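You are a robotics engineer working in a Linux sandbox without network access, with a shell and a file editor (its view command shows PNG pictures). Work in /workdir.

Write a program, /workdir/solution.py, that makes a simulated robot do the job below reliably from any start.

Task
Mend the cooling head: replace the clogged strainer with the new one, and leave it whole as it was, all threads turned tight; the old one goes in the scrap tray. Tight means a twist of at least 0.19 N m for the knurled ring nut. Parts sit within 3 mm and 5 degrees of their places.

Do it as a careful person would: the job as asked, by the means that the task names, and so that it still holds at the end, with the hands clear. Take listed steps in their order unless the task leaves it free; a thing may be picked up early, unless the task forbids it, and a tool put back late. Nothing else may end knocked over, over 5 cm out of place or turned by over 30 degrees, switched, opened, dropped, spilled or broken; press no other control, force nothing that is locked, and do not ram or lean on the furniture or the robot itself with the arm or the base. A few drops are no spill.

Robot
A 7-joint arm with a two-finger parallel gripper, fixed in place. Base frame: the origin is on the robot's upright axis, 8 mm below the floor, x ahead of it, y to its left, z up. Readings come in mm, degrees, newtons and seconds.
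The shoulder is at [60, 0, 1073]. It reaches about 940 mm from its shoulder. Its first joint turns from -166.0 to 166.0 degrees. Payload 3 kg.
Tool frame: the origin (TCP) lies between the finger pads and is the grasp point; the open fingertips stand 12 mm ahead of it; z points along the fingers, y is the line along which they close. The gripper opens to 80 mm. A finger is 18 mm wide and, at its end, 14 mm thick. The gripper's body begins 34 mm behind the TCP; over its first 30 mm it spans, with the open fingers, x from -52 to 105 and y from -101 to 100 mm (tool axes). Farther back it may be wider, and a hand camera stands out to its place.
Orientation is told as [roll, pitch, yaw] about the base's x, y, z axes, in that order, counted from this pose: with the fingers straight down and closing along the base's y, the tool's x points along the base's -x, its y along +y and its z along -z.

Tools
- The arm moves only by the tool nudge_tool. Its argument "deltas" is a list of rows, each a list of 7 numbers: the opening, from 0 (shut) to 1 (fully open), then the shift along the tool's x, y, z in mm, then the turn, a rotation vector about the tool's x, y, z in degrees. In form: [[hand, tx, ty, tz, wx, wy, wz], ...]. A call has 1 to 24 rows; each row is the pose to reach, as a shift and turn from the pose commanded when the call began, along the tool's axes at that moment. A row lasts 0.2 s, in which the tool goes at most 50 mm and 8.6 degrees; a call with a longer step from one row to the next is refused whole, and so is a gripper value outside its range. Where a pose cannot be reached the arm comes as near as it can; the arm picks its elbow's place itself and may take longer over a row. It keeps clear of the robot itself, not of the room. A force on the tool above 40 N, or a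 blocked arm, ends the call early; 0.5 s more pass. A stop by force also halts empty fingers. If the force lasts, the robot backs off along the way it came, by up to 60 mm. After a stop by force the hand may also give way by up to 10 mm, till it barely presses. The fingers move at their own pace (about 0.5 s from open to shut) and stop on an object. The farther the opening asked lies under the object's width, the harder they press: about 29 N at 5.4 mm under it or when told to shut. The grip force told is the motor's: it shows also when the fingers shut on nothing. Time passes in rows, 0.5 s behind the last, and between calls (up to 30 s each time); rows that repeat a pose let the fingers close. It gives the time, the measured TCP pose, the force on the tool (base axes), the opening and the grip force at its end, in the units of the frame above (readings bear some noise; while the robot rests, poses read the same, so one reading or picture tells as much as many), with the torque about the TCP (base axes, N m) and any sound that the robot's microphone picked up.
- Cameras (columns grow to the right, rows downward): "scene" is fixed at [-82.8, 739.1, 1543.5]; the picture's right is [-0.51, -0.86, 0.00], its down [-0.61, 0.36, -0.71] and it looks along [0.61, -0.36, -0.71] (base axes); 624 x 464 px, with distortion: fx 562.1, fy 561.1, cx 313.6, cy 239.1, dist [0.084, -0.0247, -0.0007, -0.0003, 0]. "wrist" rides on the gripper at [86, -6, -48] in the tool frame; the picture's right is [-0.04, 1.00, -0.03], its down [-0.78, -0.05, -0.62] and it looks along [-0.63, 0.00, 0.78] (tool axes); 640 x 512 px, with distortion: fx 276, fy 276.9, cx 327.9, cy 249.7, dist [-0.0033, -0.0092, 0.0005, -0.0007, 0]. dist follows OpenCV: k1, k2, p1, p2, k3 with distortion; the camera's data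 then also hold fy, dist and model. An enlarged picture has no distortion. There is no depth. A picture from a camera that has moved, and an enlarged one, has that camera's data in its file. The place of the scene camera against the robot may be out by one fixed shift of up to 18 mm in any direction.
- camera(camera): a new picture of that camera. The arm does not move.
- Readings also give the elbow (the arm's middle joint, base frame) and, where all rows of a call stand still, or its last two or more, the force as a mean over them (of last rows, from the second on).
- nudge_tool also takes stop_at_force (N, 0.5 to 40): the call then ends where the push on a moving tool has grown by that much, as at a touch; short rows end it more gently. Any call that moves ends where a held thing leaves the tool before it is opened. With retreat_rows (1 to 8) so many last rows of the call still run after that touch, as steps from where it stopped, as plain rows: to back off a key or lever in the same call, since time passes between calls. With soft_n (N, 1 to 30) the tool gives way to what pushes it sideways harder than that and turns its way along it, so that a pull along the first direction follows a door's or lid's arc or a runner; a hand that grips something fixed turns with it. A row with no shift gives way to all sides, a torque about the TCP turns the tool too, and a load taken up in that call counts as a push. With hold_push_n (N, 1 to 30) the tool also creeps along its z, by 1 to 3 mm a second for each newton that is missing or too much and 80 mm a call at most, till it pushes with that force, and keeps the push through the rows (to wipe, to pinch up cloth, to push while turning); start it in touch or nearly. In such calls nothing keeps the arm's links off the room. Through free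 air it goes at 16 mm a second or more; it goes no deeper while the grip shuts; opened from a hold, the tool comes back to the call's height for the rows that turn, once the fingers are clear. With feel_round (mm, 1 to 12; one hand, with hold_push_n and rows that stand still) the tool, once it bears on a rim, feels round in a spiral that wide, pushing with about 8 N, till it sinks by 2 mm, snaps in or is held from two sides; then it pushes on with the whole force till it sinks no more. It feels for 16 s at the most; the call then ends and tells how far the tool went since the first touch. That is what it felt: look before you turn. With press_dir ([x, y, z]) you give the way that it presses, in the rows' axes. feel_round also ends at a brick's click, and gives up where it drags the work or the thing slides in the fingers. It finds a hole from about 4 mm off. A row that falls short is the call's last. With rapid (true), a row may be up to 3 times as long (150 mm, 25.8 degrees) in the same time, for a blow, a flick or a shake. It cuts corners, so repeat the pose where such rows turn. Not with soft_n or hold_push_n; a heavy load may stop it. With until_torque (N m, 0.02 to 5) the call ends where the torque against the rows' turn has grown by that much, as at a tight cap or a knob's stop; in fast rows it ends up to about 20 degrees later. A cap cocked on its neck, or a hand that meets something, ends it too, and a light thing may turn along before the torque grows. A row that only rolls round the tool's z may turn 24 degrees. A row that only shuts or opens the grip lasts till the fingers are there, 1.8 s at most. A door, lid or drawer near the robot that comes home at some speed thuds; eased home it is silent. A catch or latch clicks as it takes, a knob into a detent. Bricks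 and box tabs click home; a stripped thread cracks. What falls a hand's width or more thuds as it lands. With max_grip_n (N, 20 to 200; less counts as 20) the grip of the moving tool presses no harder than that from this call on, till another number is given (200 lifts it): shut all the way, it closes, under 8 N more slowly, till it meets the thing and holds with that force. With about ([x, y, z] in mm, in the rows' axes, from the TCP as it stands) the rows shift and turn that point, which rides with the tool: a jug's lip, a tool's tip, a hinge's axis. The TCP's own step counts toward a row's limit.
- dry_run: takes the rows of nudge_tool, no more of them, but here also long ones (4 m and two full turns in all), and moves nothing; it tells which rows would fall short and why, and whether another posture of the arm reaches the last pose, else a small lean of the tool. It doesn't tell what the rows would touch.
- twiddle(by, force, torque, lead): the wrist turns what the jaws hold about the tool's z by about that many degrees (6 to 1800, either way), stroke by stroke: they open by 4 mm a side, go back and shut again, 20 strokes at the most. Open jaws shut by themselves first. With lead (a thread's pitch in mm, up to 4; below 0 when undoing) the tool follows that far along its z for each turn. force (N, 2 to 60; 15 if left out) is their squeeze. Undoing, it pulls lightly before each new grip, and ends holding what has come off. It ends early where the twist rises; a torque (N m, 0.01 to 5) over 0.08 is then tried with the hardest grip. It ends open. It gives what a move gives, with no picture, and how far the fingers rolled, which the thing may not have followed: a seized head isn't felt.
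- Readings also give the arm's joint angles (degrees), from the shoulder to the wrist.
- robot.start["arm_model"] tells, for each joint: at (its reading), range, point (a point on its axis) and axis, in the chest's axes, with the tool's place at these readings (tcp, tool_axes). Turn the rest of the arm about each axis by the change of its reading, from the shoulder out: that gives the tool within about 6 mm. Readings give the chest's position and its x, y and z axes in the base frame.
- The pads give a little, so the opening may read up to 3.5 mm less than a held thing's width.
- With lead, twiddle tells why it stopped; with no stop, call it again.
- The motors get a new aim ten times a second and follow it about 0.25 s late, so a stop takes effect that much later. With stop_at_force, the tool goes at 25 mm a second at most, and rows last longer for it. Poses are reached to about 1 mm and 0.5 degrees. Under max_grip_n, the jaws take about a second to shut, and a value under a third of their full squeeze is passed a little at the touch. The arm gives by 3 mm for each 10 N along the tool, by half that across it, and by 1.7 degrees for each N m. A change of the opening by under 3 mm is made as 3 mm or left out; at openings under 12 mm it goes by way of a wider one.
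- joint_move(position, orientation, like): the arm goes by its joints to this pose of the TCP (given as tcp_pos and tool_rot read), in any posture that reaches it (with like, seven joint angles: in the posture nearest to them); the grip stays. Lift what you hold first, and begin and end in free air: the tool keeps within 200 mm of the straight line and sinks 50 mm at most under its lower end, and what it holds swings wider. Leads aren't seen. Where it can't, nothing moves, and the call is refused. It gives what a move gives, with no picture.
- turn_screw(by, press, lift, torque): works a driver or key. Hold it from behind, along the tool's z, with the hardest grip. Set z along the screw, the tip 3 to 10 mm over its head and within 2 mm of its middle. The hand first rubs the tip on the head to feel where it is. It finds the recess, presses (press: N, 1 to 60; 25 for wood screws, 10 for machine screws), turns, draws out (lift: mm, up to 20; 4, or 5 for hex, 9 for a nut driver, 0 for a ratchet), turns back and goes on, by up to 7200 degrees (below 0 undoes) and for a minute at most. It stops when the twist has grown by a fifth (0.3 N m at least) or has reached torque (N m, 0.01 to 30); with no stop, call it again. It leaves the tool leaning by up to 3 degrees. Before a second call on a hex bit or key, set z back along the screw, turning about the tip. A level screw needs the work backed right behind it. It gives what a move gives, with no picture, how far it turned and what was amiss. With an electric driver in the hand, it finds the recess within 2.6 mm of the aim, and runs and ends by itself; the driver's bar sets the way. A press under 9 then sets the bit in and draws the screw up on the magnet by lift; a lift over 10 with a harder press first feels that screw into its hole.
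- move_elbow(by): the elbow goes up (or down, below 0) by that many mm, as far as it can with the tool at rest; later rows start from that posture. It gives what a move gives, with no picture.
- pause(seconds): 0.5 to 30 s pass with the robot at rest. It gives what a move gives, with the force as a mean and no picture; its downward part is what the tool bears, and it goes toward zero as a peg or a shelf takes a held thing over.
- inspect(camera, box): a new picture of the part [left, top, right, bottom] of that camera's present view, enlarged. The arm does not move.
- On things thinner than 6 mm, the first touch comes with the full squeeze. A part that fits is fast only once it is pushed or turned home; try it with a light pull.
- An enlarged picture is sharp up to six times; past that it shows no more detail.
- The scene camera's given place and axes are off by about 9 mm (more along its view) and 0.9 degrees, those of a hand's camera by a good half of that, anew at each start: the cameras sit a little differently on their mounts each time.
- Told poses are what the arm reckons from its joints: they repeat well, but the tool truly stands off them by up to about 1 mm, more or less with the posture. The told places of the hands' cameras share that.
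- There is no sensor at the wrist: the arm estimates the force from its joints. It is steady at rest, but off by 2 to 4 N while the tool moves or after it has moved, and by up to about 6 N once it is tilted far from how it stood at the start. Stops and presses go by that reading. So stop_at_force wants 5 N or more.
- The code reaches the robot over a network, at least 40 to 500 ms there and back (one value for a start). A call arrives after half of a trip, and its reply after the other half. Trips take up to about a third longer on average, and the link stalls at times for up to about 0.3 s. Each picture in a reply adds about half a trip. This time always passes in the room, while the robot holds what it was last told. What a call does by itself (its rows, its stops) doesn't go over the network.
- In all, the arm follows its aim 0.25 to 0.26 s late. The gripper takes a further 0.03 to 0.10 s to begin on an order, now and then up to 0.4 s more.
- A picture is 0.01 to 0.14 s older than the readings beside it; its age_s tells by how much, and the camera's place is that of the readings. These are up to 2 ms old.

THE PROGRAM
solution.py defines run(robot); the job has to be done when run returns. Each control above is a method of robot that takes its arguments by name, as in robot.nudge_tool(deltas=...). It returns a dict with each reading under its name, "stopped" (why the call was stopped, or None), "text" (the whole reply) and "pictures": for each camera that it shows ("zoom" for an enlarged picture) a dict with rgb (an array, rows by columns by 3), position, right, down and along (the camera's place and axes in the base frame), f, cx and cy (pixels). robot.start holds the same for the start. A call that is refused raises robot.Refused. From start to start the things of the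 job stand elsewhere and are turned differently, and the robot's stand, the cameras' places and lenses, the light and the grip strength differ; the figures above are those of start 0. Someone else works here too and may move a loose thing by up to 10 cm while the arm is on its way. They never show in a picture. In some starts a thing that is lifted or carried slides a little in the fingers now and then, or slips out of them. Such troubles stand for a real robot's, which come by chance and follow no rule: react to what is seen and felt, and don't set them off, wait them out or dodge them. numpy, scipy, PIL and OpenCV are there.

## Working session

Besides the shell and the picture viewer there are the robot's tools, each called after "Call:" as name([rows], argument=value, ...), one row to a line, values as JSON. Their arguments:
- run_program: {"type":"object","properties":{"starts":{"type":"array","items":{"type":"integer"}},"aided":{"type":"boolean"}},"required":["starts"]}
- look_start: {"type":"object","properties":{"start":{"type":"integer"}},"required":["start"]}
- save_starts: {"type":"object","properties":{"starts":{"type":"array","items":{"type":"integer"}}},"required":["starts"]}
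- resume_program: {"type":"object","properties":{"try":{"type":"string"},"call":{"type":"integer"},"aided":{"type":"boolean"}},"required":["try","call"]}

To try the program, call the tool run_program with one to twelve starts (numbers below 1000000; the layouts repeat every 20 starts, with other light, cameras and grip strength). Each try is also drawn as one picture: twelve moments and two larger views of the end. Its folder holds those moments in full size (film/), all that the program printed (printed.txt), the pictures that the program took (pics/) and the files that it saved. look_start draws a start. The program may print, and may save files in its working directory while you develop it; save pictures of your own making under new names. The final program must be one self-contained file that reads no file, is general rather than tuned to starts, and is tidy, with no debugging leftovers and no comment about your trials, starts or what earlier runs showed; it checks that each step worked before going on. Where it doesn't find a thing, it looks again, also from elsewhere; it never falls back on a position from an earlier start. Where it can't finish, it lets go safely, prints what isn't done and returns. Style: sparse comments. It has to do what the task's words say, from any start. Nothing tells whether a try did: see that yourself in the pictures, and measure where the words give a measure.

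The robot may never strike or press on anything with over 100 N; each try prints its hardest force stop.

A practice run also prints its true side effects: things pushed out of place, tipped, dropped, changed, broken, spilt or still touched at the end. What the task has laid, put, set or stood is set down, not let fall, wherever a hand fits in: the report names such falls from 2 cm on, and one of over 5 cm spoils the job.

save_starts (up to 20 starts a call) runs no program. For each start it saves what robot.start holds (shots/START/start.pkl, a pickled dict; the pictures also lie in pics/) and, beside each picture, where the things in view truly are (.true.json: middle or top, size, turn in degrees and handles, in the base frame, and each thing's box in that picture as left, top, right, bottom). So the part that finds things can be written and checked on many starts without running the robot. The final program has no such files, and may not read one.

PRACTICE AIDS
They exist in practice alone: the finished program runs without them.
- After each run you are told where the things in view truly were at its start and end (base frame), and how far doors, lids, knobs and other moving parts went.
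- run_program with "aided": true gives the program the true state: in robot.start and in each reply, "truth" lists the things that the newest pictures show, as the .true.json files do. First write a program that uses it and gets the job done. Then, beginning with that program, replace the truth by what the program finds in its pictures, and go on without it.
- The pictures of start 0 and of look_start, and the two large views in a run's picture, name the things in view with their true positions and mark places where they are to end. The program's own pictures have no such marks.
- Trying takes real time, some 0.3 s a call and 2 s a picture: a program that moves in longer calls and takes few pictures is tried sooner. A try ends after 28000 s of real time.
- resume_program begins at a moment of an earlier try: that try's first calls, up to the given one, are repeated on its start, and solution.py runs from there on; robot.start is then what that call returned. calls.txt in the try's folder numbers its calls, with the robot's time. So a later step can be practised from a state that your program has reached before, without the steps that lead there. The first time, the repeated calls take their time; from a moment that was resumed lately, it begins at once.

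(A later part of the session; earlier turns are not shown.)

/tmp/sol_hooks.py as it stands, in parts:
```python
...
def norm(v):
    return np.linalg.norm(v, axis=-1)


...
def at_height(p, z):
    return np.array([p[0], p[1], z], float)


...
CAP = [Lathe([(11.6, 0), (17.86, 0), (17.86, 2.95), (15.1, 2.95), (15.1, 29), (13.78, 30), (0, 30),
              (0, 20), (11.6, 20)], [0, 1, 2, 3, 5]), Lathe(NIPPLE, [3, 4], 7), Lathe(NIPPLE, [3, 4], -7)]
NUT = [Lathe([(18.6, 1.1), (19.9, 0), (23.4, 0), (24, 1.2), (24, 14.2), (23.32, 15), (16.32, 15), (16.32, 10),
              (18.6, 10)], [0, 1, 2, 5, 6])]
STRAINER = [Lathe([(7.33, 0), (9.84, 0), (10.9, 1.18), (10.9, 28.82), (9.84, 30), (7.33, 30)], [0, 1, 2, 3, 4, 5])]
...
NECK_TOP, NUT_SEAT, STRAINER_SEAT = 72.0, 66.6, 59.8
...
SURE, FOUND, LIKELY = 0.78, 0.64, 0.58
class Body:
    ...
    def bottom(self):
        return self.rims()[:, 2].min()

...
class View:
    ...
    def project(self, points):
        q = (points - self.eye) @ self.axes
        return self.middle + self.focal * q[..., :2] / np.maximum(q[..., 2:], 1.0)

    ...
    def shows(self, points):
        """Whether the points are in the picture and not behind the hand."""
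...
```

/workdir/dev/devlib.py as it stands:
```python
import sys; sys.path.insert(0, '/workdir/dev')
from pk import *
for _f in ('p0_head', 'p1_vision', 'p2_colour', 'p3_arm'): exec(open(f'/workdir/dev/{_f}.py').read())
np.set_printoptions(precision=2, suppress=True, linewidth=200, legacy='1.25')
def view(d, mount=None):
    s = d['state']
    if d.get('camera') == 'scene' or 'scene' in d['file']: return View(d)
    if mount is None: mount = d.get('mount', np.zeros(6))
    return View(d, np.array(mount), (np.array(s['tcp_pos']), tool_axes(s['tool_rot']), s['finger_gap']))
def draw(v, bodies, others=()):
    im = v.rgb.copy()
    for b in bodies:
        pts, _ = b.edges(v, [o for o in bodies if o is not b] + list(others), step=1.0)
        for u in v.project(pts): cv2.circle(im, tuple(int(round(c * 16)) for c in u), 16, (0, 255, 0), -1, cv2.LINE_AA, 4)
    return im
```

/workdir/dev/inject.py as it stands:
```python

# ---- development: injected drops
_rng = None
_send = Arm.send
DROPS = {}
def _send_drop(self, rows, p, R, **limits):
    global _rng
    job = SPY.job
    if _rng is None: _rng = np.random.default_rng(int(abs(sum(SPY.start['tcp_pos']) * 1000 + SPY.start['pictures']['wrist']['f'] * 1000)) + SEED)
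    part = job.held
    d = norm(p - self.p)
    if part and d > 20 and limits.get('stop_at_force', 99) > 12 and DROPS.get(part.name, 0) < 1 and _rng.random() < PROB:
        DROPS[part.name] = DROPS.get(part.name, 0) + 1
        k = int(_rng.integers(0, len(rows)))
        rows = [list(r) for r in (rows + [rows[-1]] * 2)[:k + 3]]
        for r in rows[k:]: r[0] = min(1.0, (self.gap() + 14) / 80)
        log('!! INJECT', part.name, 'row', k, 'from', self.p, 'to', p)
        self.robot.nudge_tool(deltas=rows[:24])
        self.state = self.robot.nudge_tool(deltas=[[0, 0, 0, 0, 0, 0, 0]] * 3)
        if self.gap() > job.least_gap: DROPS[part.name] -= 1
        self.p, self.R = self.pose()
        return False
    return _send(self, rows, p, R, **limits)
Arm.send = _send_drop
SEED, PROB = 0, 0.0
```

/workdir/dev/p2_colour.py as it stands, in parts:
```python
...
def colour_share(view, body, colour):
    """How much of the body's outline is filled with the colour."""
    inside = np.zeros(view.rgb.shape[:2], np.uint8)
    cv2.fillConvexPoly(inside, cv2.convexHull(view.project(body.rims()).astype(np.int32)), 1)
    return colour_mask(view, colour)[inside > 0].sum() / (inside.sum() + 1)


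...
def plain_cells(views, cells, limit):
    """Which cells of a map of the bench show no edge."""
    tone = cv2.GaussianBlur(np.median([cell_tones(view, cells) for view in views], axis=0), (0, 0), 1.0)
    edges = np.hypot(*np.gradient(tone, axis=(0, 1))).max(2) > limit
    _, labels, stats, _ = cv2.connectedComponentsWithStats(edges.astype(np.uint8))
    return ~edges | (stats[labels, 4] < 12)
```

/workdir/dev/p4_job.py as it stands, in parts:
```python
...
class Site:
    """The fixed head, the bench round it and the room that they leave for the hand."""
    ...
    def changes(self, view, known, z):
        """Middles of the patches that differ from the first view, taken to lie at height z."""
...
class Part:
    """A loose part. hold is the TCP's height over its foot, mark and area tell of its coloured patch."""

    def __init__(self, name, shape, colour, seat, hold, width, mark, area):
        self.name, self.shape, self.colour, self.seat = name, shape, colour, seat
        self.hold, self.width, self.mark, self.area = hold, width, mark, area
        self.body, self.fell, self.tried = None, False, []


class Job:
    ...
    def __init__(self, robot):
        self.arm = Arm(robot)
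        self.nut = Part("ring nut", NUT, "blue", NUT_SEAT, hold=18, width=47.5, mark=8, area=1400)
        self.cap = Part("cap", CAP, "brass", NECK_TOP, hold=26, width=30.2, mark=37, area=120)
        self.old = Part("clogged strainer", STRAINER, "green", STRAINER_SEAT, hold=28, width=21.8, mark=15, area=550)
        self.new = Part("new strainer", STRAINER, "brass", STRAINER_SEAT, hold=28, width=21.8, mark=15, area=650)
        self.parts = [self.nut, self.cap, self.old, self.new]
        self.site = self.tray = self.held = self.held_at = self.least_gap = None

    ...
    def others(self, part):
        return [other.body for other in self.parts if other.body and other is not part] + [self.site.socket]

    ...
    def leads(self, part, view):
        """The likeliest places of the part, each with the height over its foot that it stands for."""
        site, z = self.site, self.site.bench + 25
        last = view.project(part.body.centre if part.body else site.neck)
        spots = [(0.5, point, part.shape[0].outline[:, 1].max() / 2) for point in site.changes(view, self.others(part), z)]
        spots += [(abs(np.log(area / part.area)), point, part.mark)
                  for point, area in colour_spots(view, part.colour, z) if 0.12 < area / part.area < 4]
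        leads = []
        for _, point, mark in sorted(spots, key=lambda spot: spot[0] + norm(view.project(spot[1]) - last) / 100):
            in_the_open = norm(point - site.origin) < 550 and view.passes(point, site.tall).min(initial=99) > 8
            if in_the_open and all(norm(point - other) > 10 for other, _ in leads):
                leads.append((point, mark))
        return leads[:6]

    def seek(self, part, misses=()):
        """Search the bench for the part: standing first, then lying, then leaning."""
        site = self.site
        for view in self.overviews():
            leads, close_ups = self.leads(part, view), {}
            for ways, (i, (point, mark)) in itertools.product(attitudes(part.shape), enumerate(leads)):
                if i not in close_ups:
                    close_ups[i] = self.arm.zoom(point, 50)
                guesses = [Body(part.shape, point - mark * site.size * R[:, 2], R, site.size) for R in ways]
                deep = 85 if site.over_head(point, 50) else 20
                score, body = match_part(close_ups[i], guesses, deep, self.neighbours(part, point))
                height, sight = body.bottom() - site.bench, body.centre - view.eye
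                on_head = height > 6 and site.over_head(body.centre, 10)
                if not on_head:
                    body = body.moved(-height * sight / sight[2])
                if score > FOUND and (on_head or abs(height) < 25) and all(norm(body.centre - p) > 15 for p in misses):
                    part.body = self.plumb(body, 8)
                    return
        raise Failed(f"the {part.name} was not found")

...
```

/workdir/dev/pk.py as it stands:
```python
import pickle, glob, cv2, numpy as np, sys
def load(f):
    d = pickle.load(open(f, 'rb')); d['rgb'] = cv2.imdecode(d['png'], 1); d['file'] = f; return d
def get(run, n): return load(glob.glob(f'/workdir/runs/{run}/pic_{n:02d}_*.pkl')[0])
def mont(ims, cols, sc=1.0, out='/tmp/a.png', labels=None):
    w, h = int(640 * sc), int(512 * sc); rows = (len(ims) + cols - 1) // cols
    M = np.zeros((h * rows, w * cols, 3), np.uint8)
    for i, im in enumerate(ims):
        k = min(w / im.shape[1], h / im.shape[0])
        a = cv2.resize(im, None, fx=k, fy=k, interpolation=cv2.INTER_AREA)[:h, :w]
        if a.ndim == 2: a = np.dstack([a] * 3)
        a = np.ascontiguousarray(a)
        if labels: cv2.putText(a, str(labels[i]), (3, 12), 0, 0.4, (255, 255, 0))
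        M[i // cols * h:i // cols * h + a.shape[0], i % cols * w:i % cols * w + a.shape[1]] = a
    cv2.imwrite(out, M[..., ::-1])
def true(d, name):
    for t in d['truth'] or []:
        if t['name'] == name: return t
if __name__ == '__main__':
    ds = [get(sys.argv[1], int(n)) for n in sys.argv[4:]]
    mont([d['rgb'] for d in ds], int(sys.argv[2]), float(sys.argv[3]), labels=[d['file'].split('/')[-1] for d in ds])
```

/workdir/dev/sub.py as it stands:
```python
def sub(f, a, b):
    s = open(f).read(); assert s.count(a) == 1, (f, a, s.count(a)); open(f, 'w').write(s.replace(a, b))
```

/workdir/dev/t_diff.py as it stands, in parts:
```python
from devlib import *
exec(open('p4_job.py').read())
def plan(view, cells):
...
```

```bash
cd /workdir/dev && python3 - <<'EOF'
from sub import sub
sub('p4_job.py', '''    """A loose part. hold is the TCP's height over its foot, mark and area tell of its coloured patch."""

    def __init__(self, name, shape, colour, seat, hold, width, mark, area):
        self.name, self.shape, self.colour, self.seat = name, shape, colour, seat
        self.hold, self.width, self.mark, self.area = hold, width, mark, area
        self.body, self.fell, self.tried = None, False, []
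''', '''    """A loose part. hold is the TCP's height over its foot, width the gap of the fingers there.

    patch tells of its coloured part: the colour, the height, the area and the least share of the outline.
    """

    def __init__(self, name, shape, seat, hold, width, patch):
        self.name, self.shape, self.seat, self.hold, self.width = name, shape, seat, hold, width
        self.colour, self.mark, self.area, self.share = patch
        self.body, self.fell, self.tried = None, False, []
''')
sub('p4_job.py', '''        self.nut = Part("ring nut", NUT, "blue", NUT_SEAT, hold=18, width=47.5, mark=8, area=1400)
        self.cap = Part("cap", CAP, "brass", NECK_TOP, hold=26, width=30.2, mark=37, area=120)
        self.old = Part("clogged strainer", STRAINER, "green", STRAINER_SEAT, hold=28, width=21.8, mark=15, area=550)
        self.new = Part("new strainer", STRAINER, "brass", STRAINER_SEAT, hold=28, width=21.8, mark=15, area=650)
''', '''        self.nut = Part("ring nut", NUT, NUT_SEAT, 18, 47.5, ("blue", 8, 1400, 0.15))
        self.cap = Part("cap", CAP, NECK_TOP, 26, 30.2, ("brass", 37, 120, 0.01))
        self.old = Part("clogged strainer", STRAINER, STRAINER_SEAT, 28, 21.8, ("green", 15, 550, 0.0))
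        self.new = Part("new strainer", STRAINER, STRAINER_SEAT, 28, 21.8, ("brass", 15, 650, 0.15))
''')
sub('p4_job.py', '''        spots = [(0.5, point, part.shape[0].outline[:, 1].max() / 2) for point in site.changes(view, self.others(part), z)]
''', '''        middle = part.shape[0].outline[:, 1].max() / 2
        spots = [(0.5, point, middle) for point in site.changes(view, self.others(part), z)]
''')
sub('p4_job.py', '''                height, sight = body.bottom() - site.bench, body.centre - view.eye
''', '''                if score < FOUND or colour_share(close_ups[i], body, part.colour) < part.share:
                    continue
                height, sight = body.bottom() - site.bench, body.centre - view.eye
''')
sub('p4_job.py', '''                if score > FOUND and (on_head or abs(height) < 25) and all(''', '''                if (on_head or abs(height) < 25) and all(''')
EOF
sed -i 's/^SEED, PROB = .*/SEED, PROB = 5, 0.14/' inject.py && ./build hooks.py inject.py && cat after drops.py
```

```text
#!/bin/bash
# after RUN KEY NAME N : events for one part after its injected drop
W=400 /workdir/dev/lg $1 '^> (match_[a-z]* 0\.(6[4-9]|[7-9])|choose|look_in)| pic .*(look_at|overv)|!!|release/|grip/' | grep -A${4:-12} -m1 "INJECT $3" | sed -E "s/\[\(.*\($2 ([^)]*)\).*/\1/; s/\[\($2 ([^)]*)\).*/\1/; s/\[\(.*//; s/\([0-9.]+s\)//; s/\/jaws\/_send_drop//; s/ F \[.*\] gap/ gap/" | cut -c1-150
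import sys, glob, re, pickle, numpy as np
np.set_printoptions(precision=0, suppress=True, legacy='1.25')
for d in sorted(sum((glob.glob(f'/workdir/runs/{a}*/') for a in sys.argv[1:]), [])):
    try: s = pickle.load(open(d + 'site.pkl', 'rb'))
    except Exception: continue
    R = s['R']; sign = -np.sign((s['origin'] - [60, 0, 0]) @ R[:, 1])
    loc = lambda p: (np.array(p) - s['origin']) @ R * [1, sign, 1]
    L = open(d + 'log.txt').read().split('\n'); last = None
    for i, l in enumerate(L):
        m = re.search(r'#\d+ (\S+) t \S+ p (\[.*?\])', l)
        if m and 'check_hold' not in m[1]: last = eval(m[2]); who = m[1]
        m = re.search(r'!! Trying again: the (.*) slipped', l)
        if m:
            key = {'cap': 'water', 'ring nut': 'knurl', 'new strainer': 'new s', 'clogged strainer': 'clogg'}[m[1]]
            end = next((x for x in (re.search(rf"\('{key}', (\[.*?\]), (\S+), (\S+?)\)", k) for k in L[i:]) if x), None)
            print(d.split('/')[-2], m[1], who[-34:], 'tcp', loc(last), '->', end and (loc(eval(end[1])), end[3]))
```

Call:
run_program(starts=[1,2,3,4,9,11,14,16], aided=true)

```text
start 1: the program ran to its end; ended at 790 s after 459 calls; force stops 0; side effects: none; picture: runs/019_start1/film.png
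truly, at the start (base frame, mm): new strainer middle [596.0, 221.0, 733.0], turned 13.0 degrees; water cap middle [597.0, 340.0, 814.0], turned -46.0 degrees; knurled ring nut middle [597.0, 340.0, 794.0], turned -46.0 degrees; scrap tray top [785.0, 145.0, 721.0], turned -60.0 degrees
truly, at the end (base frame, mm): water cap middle [597.0, 341.0, 814.0], turned -46.0 degrees; knurled ring nut middle [597.0, 340.0, 794.0], turned -13.0 degrees; clogged strainer middle [791.0, 148.0, 732.0], turned -63.0 degrees; scrap tray top [785.0, 146.0, 721.0], turned -60.0 degrees; brown mailer tuck flap middle [702.0, 474.0, 718.0], turned to -0.0 degrees (shut 90.0, open 0.0)
truly, parts that move: brown mailer tuck flap turns from 90 (shut) to 0 (open) degrees: -0 at the start, -0 to -0 on the way, -0 at the end; brown mailer lid turns from 90 (shut) to 0 (open) degrees: -0 at the start, -0 to -0 on the way, -0 at the end; brown mailer left lid wing turns from 90 (shut) to 0 (open) degrees: 0 at the start, 0 to 0 on the way, 0 at the end; brown mailer right lid wing turns from 90 (shut) to 0 (open) degrees: 0 at the start, 0 to 0 on the way, 0 at the end; brown mailer back wall turns from 90 (shut) to 0 (open) degrees: -0 at the start, -0 to -0 on the way, -0 at the end; brown mailer left back ear turns from 90 (shut) to 0 (open) degrees: 0 at the start, 0 to 0 on the way, 0 at the end; brown mailer right back ear turns from 90 (shut) to 0 (open) degrees: 0 at the start, 0 to 0 on the way, 0 at the end; brown mailer left outer wall turns from 90 (shut) to 0 (open) degrees: -0 at the start, -0 to -0 on the way, -0 at the end
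Trying again: the ring nut slipped out of the fingers.
Trying again: the cap slipped out of the fingers.
Trying again: the clogged strainer slipped out of the fingers.
Trying again: the new strainer slipped out of the fingers.
Done: the new strainer is in, the head is closed and tight, the old strainer is in the tray.

start 2: the program ran to its end; ended at 606 s after 337 calls; force stops 0; side effects: none; picture: runs/019_start2/film.png
truly, at the start (base frame, mm): new strainer middle [659.0, 473.0, 740.0], turned -103.0 degrees; water cap middle [514.0, 510.0, 820.0], turned -32.0 degrees; knurled ring nut middle [514.0, 510.0, 800.0], turned -32.0 degrees; scrap tray top [717.0, 380.0, 728.0], turned -40.0 degrees
truly, at the end (base frame, mm): water cap middle [514.0, 510.0, 820.0], turned -31.0 degrees; knurled ring nut middle [514.0, 510.0, 800.0], turned -157.0 degrees; clogged strainer middle [718.0, 380.0, 744.0], turned -32.0 degrees; scrap tray top [718.0, 381.0, 728.0], turned -40.0 degrees; brown mailer tuck flap middle [582.0, 641.0, 726.0], turned to -0.0 degrees (shut 90.0, open 0.0); scrap tray middle [718.0, 381.0, 738.0], turned -40.0 degrees
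truly, parts that move: brown mailer tuck flap turns from 90 (shut) to 0 (open) degrees: -0 at the start, -0 to -0 on the way, -0 at the end; brown mailer lid turns from 90 (shut) to 0 (open) degrees: -0 at the start, -0 to -0 on the way, -0 at the end; brown mailer left lid wing turns from 90 (shut) to 0 (open) degrees: 0 at the start, 0 to 0 on the way, 0 at the end; brown mailer right lid wing turns from 90 (shut) to 0 (open) degrees: 0 at the start, 0 to 0 on the way, 0 at the end; brown mailer back wall turns from 90 (shut) to 0 (open) degrees: -0 at the start, -0 to -0 on the way, -0 at the end; brown mailer left back ear turns from 90 (shut) to 0 (open) degrees: 0 at the start, 0 to 0 on the way, 0 at the end; brown mailer right back ear turns from 90 (shut) to 0 (open) degrees: 0 at the start, 0 to 0 on the way, 0 at the end; brown mailer right outer wall turns from 90 (shut) to 0 (open) degrees: -0 at the start, -0 to -0 on the way, -0 at the end
Trying again: the ring nut slipped out of the fingers.
Trying again: the cap slipped out of the fingers.
Done: the new strainer is in, the head is closed and tight, the old strainer is in the tray.

start 3: the program ran to its end; ended at 554 s after 314 calls; force stops 0; side effects: none; picture: runs/019_start3/film.png
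truly, at the start (base frame, mm): new strainer middle [840.0, -66.0, 743.0], turned 79.0 degrees; water cap middle [767.0, 9.0, 823.0], turned -82.0 degrees; knurled ring nut middle [767.0, 9.0, 803.0], turned -82.0 degrees; scrap tray top [757.0, -214.0, 731.0], turned 88.0 degrees
truly, at the end (base frame, mm): water cap middle [767.0, 9.0, 823.0], turned -82.0 degrees; knurled ring nut middle [767.0, 9.0, 803.0], turned 146.0 degrees; clogged strainer middle [757.0, -212.0, 747.0], turned -97.0 degrees; scrap tray top [757.0, -214.0, 731.0], turned 88.0 degrees; scrap tray middle [757.0, -214.0, 741.0], turned 88.0 degrees; brown mailer tuck flap middle [926.0, 41.0, 729.0], turned to -0.0 degrees (shut 90.0, open 0.0)
truly, parts that move: brown mailer tuck flap turns from 90 (shut) to 0 (open) degrees: -0 at the start, -0 to -0 on the way, -0 at the end; brown mailer lid turns from 90 (shut) to 0 (open) degrees: -0 at the start, -0 to -0 on the way, -0 at the end; brown mailer right lid wing turns from 90 (shut) to 0 (open) degrees: 0 at the start, 0 to 0 on the way, 0 at the end; brown mailer left lid wing turns from 90 (shut) to 0 (open) degrees: 0 at the start, 0 to 0 on the way, 0 at the end; brown mailer back wall turns from 90 (shut) to 0 (open) degrees: -0 at the start, -0 to -0 on the way, -0 at the end; brown mailer right back ear turns from 90 (shut) to 0 (open) degrees: 0 at the start, 0 to 0 on the way, 0 at the end; brown mailer left back ear turns from 90 (shut) to 0 (open) degrees: 0 at the start, 0 to 0 on the way, 0 at the end; brown mailer right outer wall turns from 90 (shut) to 0 (open) degrees: -0 at the start, -0 to -0 on the way, -0 at the end
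Trying again: the cap slipped out of the fingers.
Done: the new strainer is in, the head is closed and tight, the old strainer is in the tray.

start 4: the program ran to its end; ended at 761 s after 352 calls; force stops 0; side effects: ts cap on the floor; picture: runs/019_start4/film.png
truly, at the start (base frame, mm): new strainer middle [602.0, 389.0, 738.0], turned 78.0 degrees; water cap middle [481.0, 425.0, 820.0], turned -41.0 degrees; knurled ring nut middle [481.0, 425.0, 800.0], turned -41.0 degrees; scrap tray top [659.0, 232.0, 727.0], turned -58.0 degrees
truly, at the end (base frame, mm): 
truly, parts that move: brown mailer tuck flap turns from 90 (shut) to 0 (open) degrees: -0 at the start, -0 to -0 on the way, -0 at the end; brown mailer lid turns from 90 (shut) to 0 (open) degrees: -0 at the start, -0 to -0 on the way, -0 at the end; brown mailer right lid wing turns from 90 (shut) to 0 (open) degrees: 0 at the start, 0 to 0 on the way, 0 at the end; brown mailer left lid wing turns from 90 (shut) to 0 (open) degrees: 0 at the start, 0 to 0 on the way, 0 at the end; brown mailer back wall turns from 90 (shut) to 0 (open) degrees: -0 at the start, -0 to -0 on the way, -0 at the end; brown mailer right back ear turns from 90 (shut) to 0 (open) degrees: 0 at the start, 0 to 0 on the way, 0 at the end; brown mailer left back ear turns from 90 (shut) to 0 (open) degrees: 0 at the start, 0 to 0 on the way, 0 at the end; brown mailer right outer wall turns from 90 (shut) to 0 (open) degrees: -0 at the start, -0 to -0 on the way, -0 at the end
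Trying again: the cap slipped out of the fingers.
Trying again: the new strainer slipped out of the fingers.
Trying again: the place meant for the new strainer is no longer free.
Trying again: the place meant for the new strainer is no longer free.
Trying again: the place meant for the new strainer is no longer free.
Trying again: the cap slipped out of the fingers.
Trying again: the cap slipped out of the fingers.
Stopped: the cap was not found. Not done: refit the cap and tighten the ring nut.

start 9: the program ran to its end; ended at 541 s after 353 calls; force stops 0; side effects: none; picture: runs/019_start9/film.png
truly, at the start (base frame, mm): new strainer middle [494.0, 301.0, 734.0], turned 153.0 degrees; water cap middle [475.0, 434.0, 816.0], turned -32.0 degrees; knurled ring nut middle [475.0, 434.0, 796.0], turned -32.0 degrees; scrap tray top [626.0, 292.0, 722.0], turned 149.0 degrees; leaflet middle [248.0, 740.0, 851.0], turned -24.0 degrees
truly, at the end (base frame, mm): water cap middle [475.0, 435.0, 816.0], turned -35.0 degrees; knurled ring nut middle [475.0, 434.0, 796.0], turned -46.0 degrees; clogged strainer middle [621.0, 290.0, 738.0], turned -32.0 degrees; scrap tray top [626.0, 292.0, 722.0], turned 149.0 degrees; scrap tray middle [626.0, 292.0, 732.0], turned 149.0 degrees; brown mailer tuck flap middle [567.0, 560.0, 720.0], turned to -0.0 degrees (shut 90.0, open 0.0)
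truly, parts that move: brown mailer tuck flap turns from 90 (shut) to 0 (open) degrees: -0 at the start, -0 to -0 on the way, -0 at the end; brown mailer lid turns from 90 (shut) to 0 (open) degrees: -0 at the start, -0 to -0 on the way, -0 at the end; brown mailer right lid wing turns from 90 (shut) to 0 (open) degrees: 0 at the start, 0 to 0 on the way, 0 at the end; brown mailer left lid wing turns from 90 (shut) to 0 (open) degrees: 0 at the start, 0 to 0 on the way, 0 at the end; brown mailer back wall turns from 90 (shut) to 0 (open) degrees: -0 at the start, -0 to -0 on the way, -0 at the end; brown mailer right back ear turns from 90 (shut) to 0 (open) degrees: 0 at the start, 0 to 0 on the way, 0 at the end; brown mailer left back ear turns from 90 (shut) to 0 (open) degrees: 0 at the start, 0 to 0 on the way, 0 at the end; brown mailer right outer wall turns from 90 (shut) to 0 (open) degrees: -0 at the start, -0 to -0 on the way, -0 at the end
Trying again: the ring nut slipped out of the fingers.
Trying again: the new strainer slipped out of the fingers.
Done: the new strainer is in, the head is closed and tight, the old strainer is in the tray.

start 11: the program ran to its end; ended at 629 s after 244 calls; force stops 0; side effects: none; picture: runs/019_start11/film.png
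truly, at the start (base frame, mm): new strainer middle [618.0, 374.0, 739.0], turned -8.0 degrees; water cap middle [537.0, 437.0, 818.0], turned -42.0 degrees; knurled ring nut middle [537.0, 437.0, 798.0], turned -42.0 degrees; scrap tray top [641.0, 265.0, 727.0], turned -65.0 degrees
truly, at the end (base frame, mm): new strainer middle [759.0, 54.0, 735.0], turned 75.0 degrees; water cap middle [627.0, 341.0, 739.0], turned 71.0 degrees; knurled ring nut middle [487.0, 346.0, 731.0], turned 32.0 degrees; clogged strainer middle [643.0, 263.0, 743.0], turned -57.0 degrees; scrap tray top [643.0, 261.0, 727.0], turned -67.0 degrees; scrap tray middle [643.0, 261.0, 737.0], turned -67.0 degrees; brown mailer tuck flap middle [596.0, 551.0, 725.0], turned to -0.0 degrees (shut 90.0, open 0.0)
truly, parts that move: brown mailer tuck flap turns from 90 (shut) to 0 (open) degrees: -0 at the start, -0 to -0 on the way, -0 at the end; brown mailer left lid wing turns from 90 (shut) to 0 (open) degrees: 0 at the start, 0 to 0 on the way, 0 at the end; brown mailer lid turns from 90 (shut) to 0 (open) degrees: -0 at the start, -0 to -0 on the way, -0 at the end; brown mailer right lid wing turns from 90 (shut) to 0 (open) degrees: 0 at the start, 0 to 0 on the way, 0 at the end; brown mailer back wall turns from 90 (shut) to 0 (open) degrees: -0 at the start, -0 to -0 on the way, -0 at the end; brown mailer left back ear turns from 90 (shut) to 0 (open) degrees: 0 at the start, 0 to 0 on the way, 0 at the end; brown mailer right back ear turns from 90 (shut) to 0 (open) degrees: 0 at the start, 0 to 0 on the way, 0 at the end; brown mailer left outer wall turns from 90 (shut) to 0 (open) degrees: -0 at the start, -0 to -0 on the way, -0 at the end
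Trying again: the ring nut slipped out of the fingers.
Trying again: the cap slipped out of the fingers.
Stopped: the new strainer was not found. Not done: fit the new strainer; refit the cap and tighten the ring nut.

start 14: the program ran to its end; ended at 562 s after 399 calls; force stops 0; side effects: none; picture: runs/019_start14/film.png
truly, at the start (base frame, mm): new strainer middle [606.0, 191.0, 728.0], turned -111.0 degrees; water cap middle [568.0, 357.0, 811.0], turned -42.0 degrees; knurled ring nut middle [568.0, 357.0, 790.0], turned -42.0 degrees; scrap tray top [699.0, 160.0, 715.0], turned -117.0 degrees; scrap tray middle [699.0, 160.0, 725.0], turned -117.0 degrees; brown mailer tuck flap middle [669.0, 440.0, 713.0], turned to -0.0 degrees (shut 90.0, open 0.0)
truly, at the end (base frame, mm): water cap middle [568.0, 357.0, 811.0], turned -43.0 degrees; knurled ring nut middle [568.0, 357.0, 790.0], turned 6.0 degrees; clogged strainer middle [698.0, 160.0, 731.0], turned -42.0 degrees; scrap tray top [699.0, 160.0, 715.0], turned -117.0 degrees; brown mailer tuck flap middle [669.0, 440.0, 713.0], turned to -0.0 degrees (shut 90.0, open 0.0); scrap tray middle [699.0, 160.0, 725.0], turned -117.0 degrees
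truly, parts that move: brown mailer tuck flap turns from 90 (shut) to 0 (open) degrees: -0 at the start, -0 to -0 on the way, -0 at the end; brown mailer lid turns from 90 (shut) to 0 (open) degrees: -0 at the start, -0 to -0 on the way, -0 at the end; brown mailer right lid wing turns from 90 (shut) to 0 (open) degrees: 0 at the start, 0 to 0 on the way, 0 at the end; brown mailer left lid wing turns from 90 (shut) to 0 (open) degrees: 0 at the start, 0 to 0 on the way, 0 at the end; brown mailer back wall turns from 90 (shut) to 0 (open) degrees: -0 at the start, -0 to -0 on the way, -0 at the end; brown mailer right back ear turns from 90 (shut) to 0 (open) degrees: 0 at the start, 0 to 0 on the way, 0 at the end; brown mailer left back ear turns from 90 (shut) to 0 (open) degrees: 0 at the start, 0 to 0 on the way, 0 at the end; brown mailer right outer wall turns from 90 (shut) to 0 (open) degrees: -0 at the start, -0 to -0 on the way, -0 at the end
Trying again: the ring nut slipped out of the fingers.
Trying again: the cap slipped out of the fingers.
Trying again: the new strainer slipped out of the fingers.
Done: the new strainer is in, the head is closed and tight, the old strainer is in the tray.

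start 16: the program ran to its end; ended at 640 s after 363 calls; force stops 0; side effects: none; picture: runs/019_start16/film.png
truly, at the start (base frame, mm): new strainer middle [624.0, 160.0, 742.0], turned 35.0 degrees; water cap middle [597.0, 344.0, 819.0], turned -48.0 degrees; knurled ring nut middle [597.0, 344.0, 800.0], turned -48.0 degrees; scrap tray top [782.0, 123.0, 731.0], turned -47.0 degrees
truly, at the end (base frame, mm): water cap middle [597.0, 343.0, 819.0], turned -49.0 degrees; knurled ring nut middle [597.0, 344.0, 800.0], turned -89.0 degrees; clogged strainer middle [780.0, 123.0, 745.0], turned -48.0 degrees; scrap tray top [783.0, 124.0, 731.0], turned -47.0 degrees; brown mailer tuck flap middle [748.0, 440.0, 728.0], turned to -0.0 degrees (shut 90.0, open 0.0)
truly, parts that move: brown mailer tuck flap turns from 90 (shut) to 0 (open) degrees: -0 at the start, -0 to -0 on the way, -0 at the end; brown mailer right lid wing turns from 90 (shut) to 0 (open) degrees: 0 at the start, 0 to 0 on the way, 0 at the end; brown mailer lid turns from 90 (shut) to 0 (open) degrees: -0 at the start, -0 to -0 on the way, -0 at the end; brown mailer left lid wing turns from 90 (shut) to 0 (open) degrees: 0 at the start, 0 to 0 on the way, 0 at the end; brown mailer back wall turns from 90 (shut) to 0 (open) degrees: -0 at the start, -0 to -0 on the way, -0 at the end; brown mailer right back ear turns from 90 (shut) to 0 (open) degrees: 0 at the start, 0 to 0 on the way, 0 at the end; brown mailer left back ear turns from 90 (shut) to 0 (open) degrees: 0 at the start, 0 to 0 on the way, 0 at the end; brown mailer right outer wall turns from 90 (shut) to 0 (open) degrees: -0 at the start, -0 to -0 on the way, -0 at the end
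Trying again: the ring nut slipped out of the fingers.
Trying again: the cap slipped out of the fingers.
Trying again: the new strainer slipped out of the fingers.
Done: the new strainer is in, the head is closed and tight, the old strainer is in the tray.
```

```bash
cd /workdir/dev && python3 drops.py 019; grep -c INJECT ../runs/019_*/log.txt | tr '\n' ' '; echo; grep -E ' pic |!!' ../runs/019_start11/log.txt | sed -E "s/\[\(.*\('new s', ([^)]*)\).*/\1/; s/\[\('new s', ([^)]*)\).*/\1/; s/\[\(.*//; s/bring\///" | cut -c1-120 | awk '{k=$0; sub(/^ *#[0-9]+ pic [0-9]+ /,"",k); if (k!=p) print; p=k}' | head -60
```

```text
019_start1 ring nut bring/park/travel/_send_drop tcp [ 53.   1. 166.] -> (array([ 1., -0., 82.]), '0')
019_start1 cap bring/park/travel/_send_drop tcp [178.  91.  82.] -> (array([146.,  57.,  23.]), '0')
019_start1 clogged strainer bring/scrap/travel/_send_drop tcp [188.  -0.  82.] -> (array([176.,  39.,  13.]), '90')
019_start1 new strainer bring/mount/travel/_send_drop tcp [84. 84. 82.] -> (array([114.,  53.,  13.]), '90')
019_start11 ring nut bring/pick/_send_drop tcp [  0.   0. 123.] -> (array([-0., -0., 78.]), '0')
019_start11 cap bring/park/travel/_send_drop tcp [ 88.  -0. 137.] -> (array([131.,  11.,  15.]), '96')
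019_start14 ring nut bring/park/travel/_send_drop tcp [-28. 105.  82.] -> (array([-35., 135.,   8.]), '0')
019_start14 cap ng/park/set_down/travel/_send_drop tcp [122. -28.  50.] -> (array([121., -29.,  23.]), '0')
019_start14 new strainer bring/mount/travel/_send_drop tcp [ 88.  -0. 123.] -> (array([84.,  0., 16.]), '0')
019_start16 ring nut bring/park/travel/_send_drop tcp [142.  -9.  98.] -> (array([120.,  -7.,   8.]), '0')
019_start16 cap bring/park/travel/_send_drop tcp [88. -0. 82.] -> (array([80., 10., 28.]), '29')
019_start16 new strainer bring/mount/travel/_send_drop tcp [88. -0. 97.] -> (array([163.,  71.,  16.]), '180')
019_start2 ring nut bring/park/travel/_send_drop tcp [ 88.   0. 163.] -> (array([79., -8.,  8.]), '0')
019_start2 cap bring/park/travel/_send_drop tcp [ 88.   1. 137.] -> (array([74.,  1., 38.]), '0')
019_start3 cap bring/pick/_send_drop tcp [ -0.  -0. 122.] -> (array([-0.,  0., 95.]), '0')
019_start4 cap bring/park/travel/_send_drop tcp [ -0.   0. 140.] -> (array([ 0., -1., 98.]), '0')
019_start4 new strainer bring/mount/travel/_send_drop tcp [88. -0. 82.] -> (array([111., -52.,  12.]), '90')
019_start4 cap bring/mount/travel/_send_drop tcp [ 22. 101.  82.] -> None
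019_start4 cap bring/mount/travel/_send_drop tcp [70. 70. 82.] -> None
019_start9 ring nut bring/pick/_send_drop tcp [  0.  -0. 136.] -> (array([ 1., -0., 82.]), '0')
019_start9 new strainer bring/pick/_send_drop tcp [ 88. 101.  54.] -> (array([ 85., 101.,  15.]), '0')
../runs/019_start1/log.txt:4 ../runs/019_start11/log.txt:2 ../runs/019_start14/log.txt:3 ../runs/019_start16/log.txt:3 ../runs/019_start2/log.txt:1 ../runs/019_start3/log.txt:1 ../runs/019_start4/log.txt:2 ../runs/019_start9/log.txt:2 
  #1 pic 1 find_head/spot_head/look [618.0, 374.0, 739.0], -8.0, 0
  #2 pic 2 find_head/spot_head/zoom [618.0, 374.0, 739.0], -8.0, 0
  #4 pic 3 find_head/spot_head/look [618.0, 374.0, 739.0], -8.0, 0
  #5 pic 4 find_head/spot_head/zoom [618.0, 374.0, 739.0], -8.0, 0
  #7 pic 5 measure_head/zoom [618.0, 374.0, 739.0], -8.0, 0
  #25 pic 11 look [618.0, 374.0, 739.0], -8.0, 0
  #36 pic 16 seek_tray/overviews/look [618.0, 374.0, 739.0], -8.0, 0
  #38 pic 17 seek/overviews/look [618.0, 374.0, 739.0], -8.0, 0
  #39 pic 18 seek/zoom [618.0, 374.0, 739.0], -8.0, 0
  #46 pic 20 locate/look_at/zoom [618.0, 374.0, 739.0], -8.0, 0
!! INJECT ring nut row 3 from [536.83 436.73 816.73] to [536.83 436.73 871.35]
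!! Trying again: the ring nut slipped out of the fingers.
  #85 pic 21 locate/look_at/zoom [618.0, 374.0, 739.0], -8.0, 0
  #93 pic 22 look_in_hand/zoom [618.0, 374.0, 739.0], -8.0, 0
  #103 pic 23 park/look [618.0, 374.0, 739.0], -8.0, 0
  #110 pic 24 locate/look_at/zoom [618.0, 374.0, 739.0], -8.0, 0
  #121 pic 26 look_in_hand/zoom [618.0, 374.0, 739.0], -8.0, 0
!! INJECT cap row 4 from [537.32 436.69 860.82] to [602.47 377.94 860.72]
!! Trying again: the cap slipped out of the fingers.
  #133 pic 27 locate/seek/overviews/look [759.0, 54.0, 735.0], 75.0, 90
  #134 pic 28 locate/seek/zoom [759.0, 54.0, 735.0], 75.0, 90
  #140 pic 32 locate/seek/overviews/look [759.0, 54.0, 735.0], 75.0, 90
  #141 pic 33 locate/seek/zoom [759.0, 54.0, 735.0], 75.0, 90
  #153 pic 39 locate/look_at/zoom [759.0, 54.0, 735.0], 75.0, 90
  #164 pic 41 look_in_hand/zoom [759.0, 54.0, 735.0], 75.0, 90
  #172 pic 42 scrap/look [759.0, 54.0, 735.0], 75.0, 90
  #179 pic 43 locate/look_at/zoom [759.0, 54.0, 735.0], 75.0, 90
  #190 pic 45 locate/seek/overviews/look [759.0, 54.0, 735.0], 75.0, 90
  #191 pic 46 locate/seek/zoom [759.0, 54.0, 735.0], 75.0, 90
  #199 pic 52 locate/seek/overviews/look [759.0, 54.0, 735.0], 75.0, 90
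  #200 pic 53 locate/seek/zoom [759.0, 54.0, 735.0], 75.0, 90
  #208 pic 59 locate/seek/overviews/look [759.0, 54.0, 735.0], 75.0, 90
  #209 pic 60 locate/seek/zoom [759.0, 54.0, 735.0], 75.0, 90
  #217 pic 66 locate/seek/overviews/look [759.0, 54.0, 735.0], 75.0, 90
  #218 pic 67 locate/seek/zoom [759.0, 54.0, 735.0], 75.0, 90
  #226 pic 73 locate/seek/overviews/look [759.0, 54.0, 735.0], 75.0, 90
  #227 pic 74 locate/seek/zoom [759.0, 54.0, 735.0], 75.0, 90
  #235 pic 80 locate/seek/overviews/look [759.0, 54.0, 735.0], 75.0, 90
  #236 pic 81 locate/seek/zoom [759.0, 54.0, 735.0], 75.0, 90
!! Stopped: the new strainer was not found. Not done: fit the new strainer; refit the cap and tighten the ring nut.
```

View /workdir/runs/019_start11/film.png

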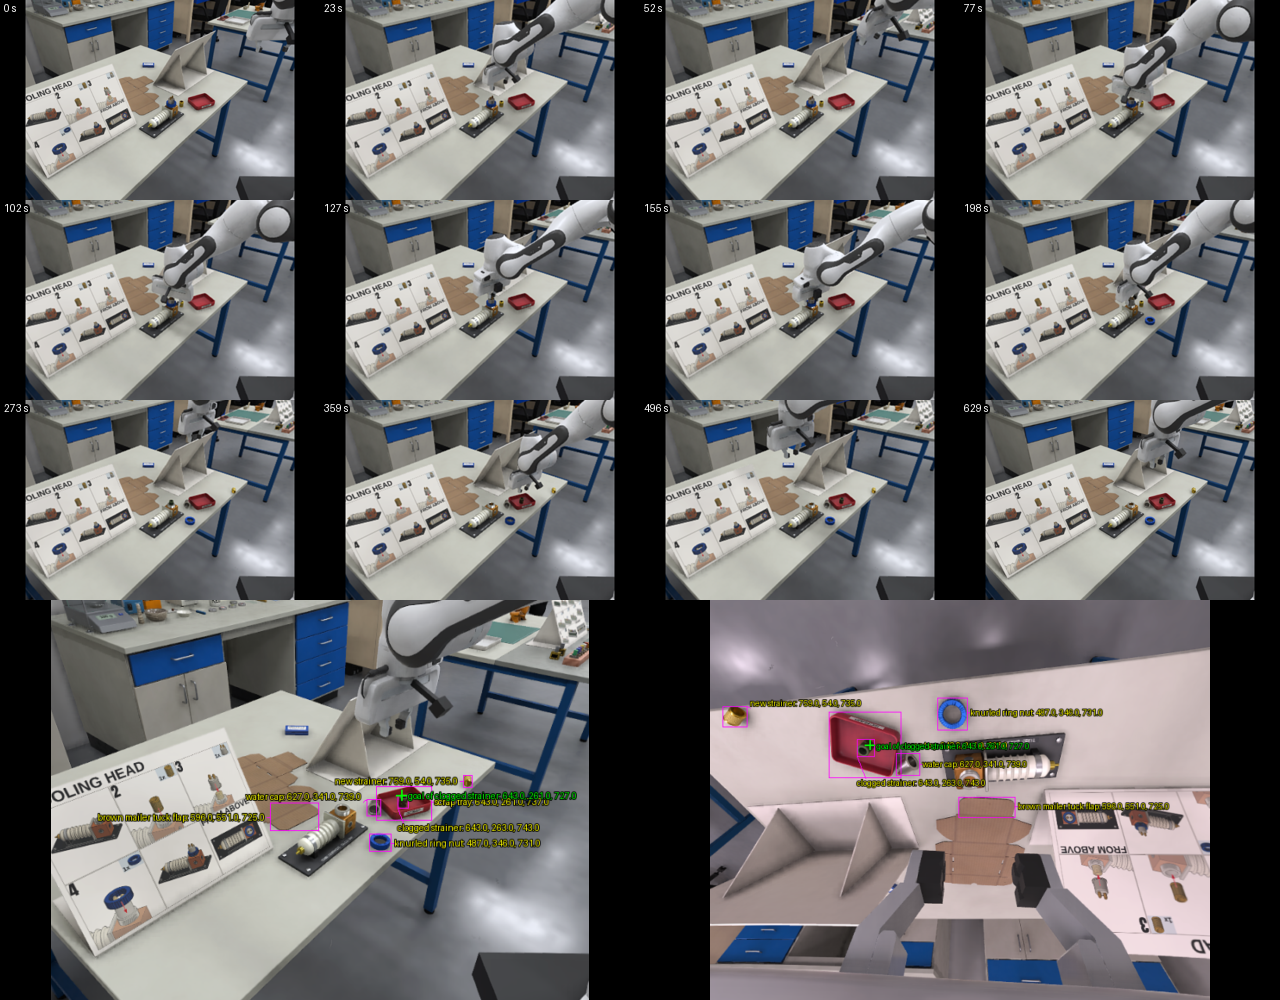

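```bash
cd /workdir/dev && awk '/pic 45 /{f=1} f' ../runs/019_start11/log.txt | grep -E -A1 'seek/zoom|overviews/look' | grep -E '^> match|overviews/look' | sed -E 's/.*overviews\/look.*/\nLOOK/; s/> match_part ([0-9.]+) <\[ *([0-9-]+)\.[0-9]* +([0-9-]+)\.[0-9]* +([0-9]+).*/\1@\2,\3,\4/' | tr '\n' ' ' | sed 's/LOOK/\n/g'; echo; awk '/INJECT new/{f=1} f' ../runs/019_start4/log.txt > /tmp/l4.txt; grep -E '^!!|^> (choose|look_|match_(level|held))|grip/|release/|check_hold| pic .*(park|overv)' /tmp/l4.txt | sed -E "s/\[\(.*\('(water)', ([^)]*)\).*/\2/; s/\[\(.*//; s/bring\///; s/, / /g; s/\/_send_drop//; s/ F \[.*\] Tz [-0-9.]+//; s/ q7.*//; s/ s [01]\.[0-9]+>//; s/ \([0-9.]+s\)//" | cut -c1-140 | head -64
```

```text
 
 0.06@594,366,767 0.45@498,395,900 0.45@495,393,908 0.27@639,318,762 0.24@604,288,705 0.10@693,196,715  
 0.15@582,359,850 0.33@550,376,862 0.35@553,362,948 0.21@544,384,727 0.37@554,352,957 0.49@556,339,997  
 0.10@606,376,755 0.40@444,458,1003 0.43@518,440,826 0.22@576,306,772 0.35@635,267,728 0.10@812,342,735  
 0.07@606,364,749 0.33@542,441,764 0.17@686,288,715 0.23@471,454,826 0.20@687,233,745 0.32@502,422,811  
 0.17@587,334,827 0.23@652,303,760 0.23@548,388,745 0.27@590,263,784 0.38@539,419,798 0.20@766,544,758  
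 0.32@620,393,682 0.18@798,366,727 0.13@800,344,744 0.41@487,443,832 0.39@485,443,833 0.20@787,399,750 
!! INJECT new strainer row 2 from [602.11 388.31 804.45] to [547.01 366.89 804.49]
  #175 mount/travel/check_hold/jaws t 282.6 p [547.3 366.9 804.5] rot [0.0 -4.1 33.3] gap 0.0 21.9
  #176 mount/travel/check_hold/jaws t 284.4 p [547.3 366.9 804.5] rot [0.0 -4.1 33.3] gap 42.2 0.0
!! Trying again: the new strainer slipped out of the fingers.
  #182 pic 35 locate/seek/overviews/look [431.0 335.0 745.0] -39.0 0
> choose [594.58 388.89 738.01] [  0. -16.  26.]
> match_level 0.92 <[599.9  390.93 733.81] bot 722.5 tilt 89.4 yaw 119.3
  #196 pick/grip/jaws t 315.7 p [594.7 388.8 738.0] rot [-0.1 -15.9 26.0] gap 21.8 27.8
> match_held 0.91 <[599.5  390.9  759.01] bot 747.8 tilt 89.7 yaw 117.6
> look_in_hand False
> choose [250.37 516.72 746.61] [ -0.   51.8 108.7]
  #205 pic 42 park/look [431.0 335.0 745.0] -39.0 0
> look_again False
!! Trying again: the place meant for the new strainer is no longer free.
> match_held 0.91 <[251.4  514.39 837.86] bot 819.6 tilt 22.5 yaw -82.2
> look_in_hand False
> choose [260.35 546.79 746.87] [  0.   52.1 108.7]
  #211 pic 44 park/look [431.0 335.0 745.0] -39.0 0
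> look_again False
!! Trying again: the place meant for the new strainer is no longer free.
> match_held 0.91 <[260.62 543.9  836.88] bot 818.6 tilt 22.0 yaw -82.1
> look_in_hand False
> choose [270.2  567.22 747.06] [  0.   52.1 108.7]
  #217 pic 46 park/look [431.0 335.0 745.0] -39.0 0
> look_again False
!! Trying again: the place meant for the new strainer is no longer free.
> match_held 0.91 <[271.28 564.92 836.58] bot 818.3 tilt 22.1 yaw -82.2
> look_in_hand False
> choose [309.23 606.53 746.66] [  0.   52.2 138.7]
  #223 pic 48 park/look [431.0 335.0 745.0] -39.0 0
> look_again True
  #226 park/set_down/release/jaws t 366.3 p [309.2 607.1 747.2] rot [0.2 52.1 138.8] gap 32.7 0.1
> choose [312.01 604.38 753.82] [  0.    0.  138.2]
> match_level 0.54 <[302.67 615.78 741.28] bot 723.1 tilt 22.1 yaw -55.4
> choose [303.87 615.01 752.01] [ 0.   0.  78.7]
> match_level 0.91 <[303.83 615.27 738.48] bot 722.9 tilt 0.0 yaw -0.9
  #241 pick/grip/jaws t 390.3 p [304.2 614.8 751.3] rot [0.0 0.1 78.6] gap 22.1 27.8
> match_held 0.89 <[304.09 615.66 763.3 ] bot 747.6 tilt 0.3 yaw -0.9
> look_in_hand True
> choose [480.54 424.45 823.52] [ 0.   0.  48.7]
> match_held 0.87 <[481.31 424.62 830.24] bot 814.5 tilt 0.5 yaw -30.5
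> look_in_hand True
  #250 mount/release/jaws t 407.5 p [481.1 424.9 813.3] rot [0.3 -0.1 48.5] gap 33.0 0.1
> choose [481.32 425.49 813.57] [ 0.   0.  48.7]
> match_level 0.92 <[481.39 425.24 800.04] bot 784.4 tilt 0.0 yaw -31.0
> choose [431.02 334.73 749.63] [ 0.   0.  48.7]
> match_level 0.80 <[431.22 334.64 744.98] bot 722.6 tilt 0.0 yaw 141.3
  #262 pick/grip/jaws t 422.6 p [431.3 334.8 749.5] rot [-0.1 0.0 48.8] gap 31.0 27.9
> match_held 0.86 <[431.5  334.66 770.28] bot 747.8 tilt 0.1 yaw 141.0
> look_in_hand True
> choose [480.74 424.77 834.13] [ 0.   0.  46.6]
  #267 mount/travel/check_hold/jaws t 428.3 p [431.1 334.5 803.9] rot [-0.1 0.0 48.8] gap 0.0 21.5
  #268 mount/travel/check_hold/jaws t 430.3 p [431.1 334.5 803.9] rot [-0.1 0.0 48.8] gap 50.5 0.3
!! Trying again: the cap slipped out of the fingers.
  #274 pic 56 locate/seek/overviews/look []
> choose [424.73 338.8  749.61] [ 0.   0.  48.7]
> match_level 0.82 <[425.05 338.85 744.96] bot 722.6 tilt 0.0 yaw 145.1
  #285 pick/grip/jaws t 455.1 p [425.2 339.2 749.1] rot [0.0 0.1 48.8] gap 31.0 27.8
> match_held 0.90 <[424.99 339.19 770.9 ] bot 748.5 tilt 0.1 yaw 144.8
> look_in_hand True
> choose [480.69 424.8  833.51] [ 0.   0.  42.7]
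!! INJECT cap row 2 from [425.07 338.97 804.6 ] to [487.25 326.23 804.49]
  #292 mount/travel/check_hold/jaws t 464.4 p [487.3 326.3 804.4] rot [0.3 -0.2 48.8] gap 0.0 20.9
  #293 mount/travel/check_hold/jaws t 466.4 p [487.3 326.3 804.4] rot [0.3 -0.2 48.8] gap 50.5 0.0
```

```bash
cd /workdir/dev && cat > t_la.py <<'EOF'
from devlib import *
exec(open('/workdir/dev/p4_job.py').read())
r='019_start4'; s=Site.__new__(Site); s.__dict__.update(pickle.load(open(f'/workdir/runs/{r}/site.pkl','rb')))
ims=[]
for n,spot in ((42,(250,517)),(46,(270,567))):
    v=view(get(r,n)); spot=at_height(spot,s.bench)
    new=~plain_cells([v],s.cells,0.05)&(norm(s.cells-spot)<55)&v.shows(s.cells)
    im=v.rgb.copy()
    for u in v.project(s.cells[new]): cv2.circle(im,tuple(int(c) for c in u),1,(0,255,0),-1)
    cv2.circle(im,tuple(int(c) for c in v.project(spot)),4,(255,0,0),-1); ims.append(im)
cv2.imwrite('/tmp/a.png',cv2.resize(np.hstack(ims)[...,::-1],None,fx=0.8,fy=0.8,interpolation=cv2.INTER_AREA))
EOF
python3 t_la.py
```

```text
(no output)
```

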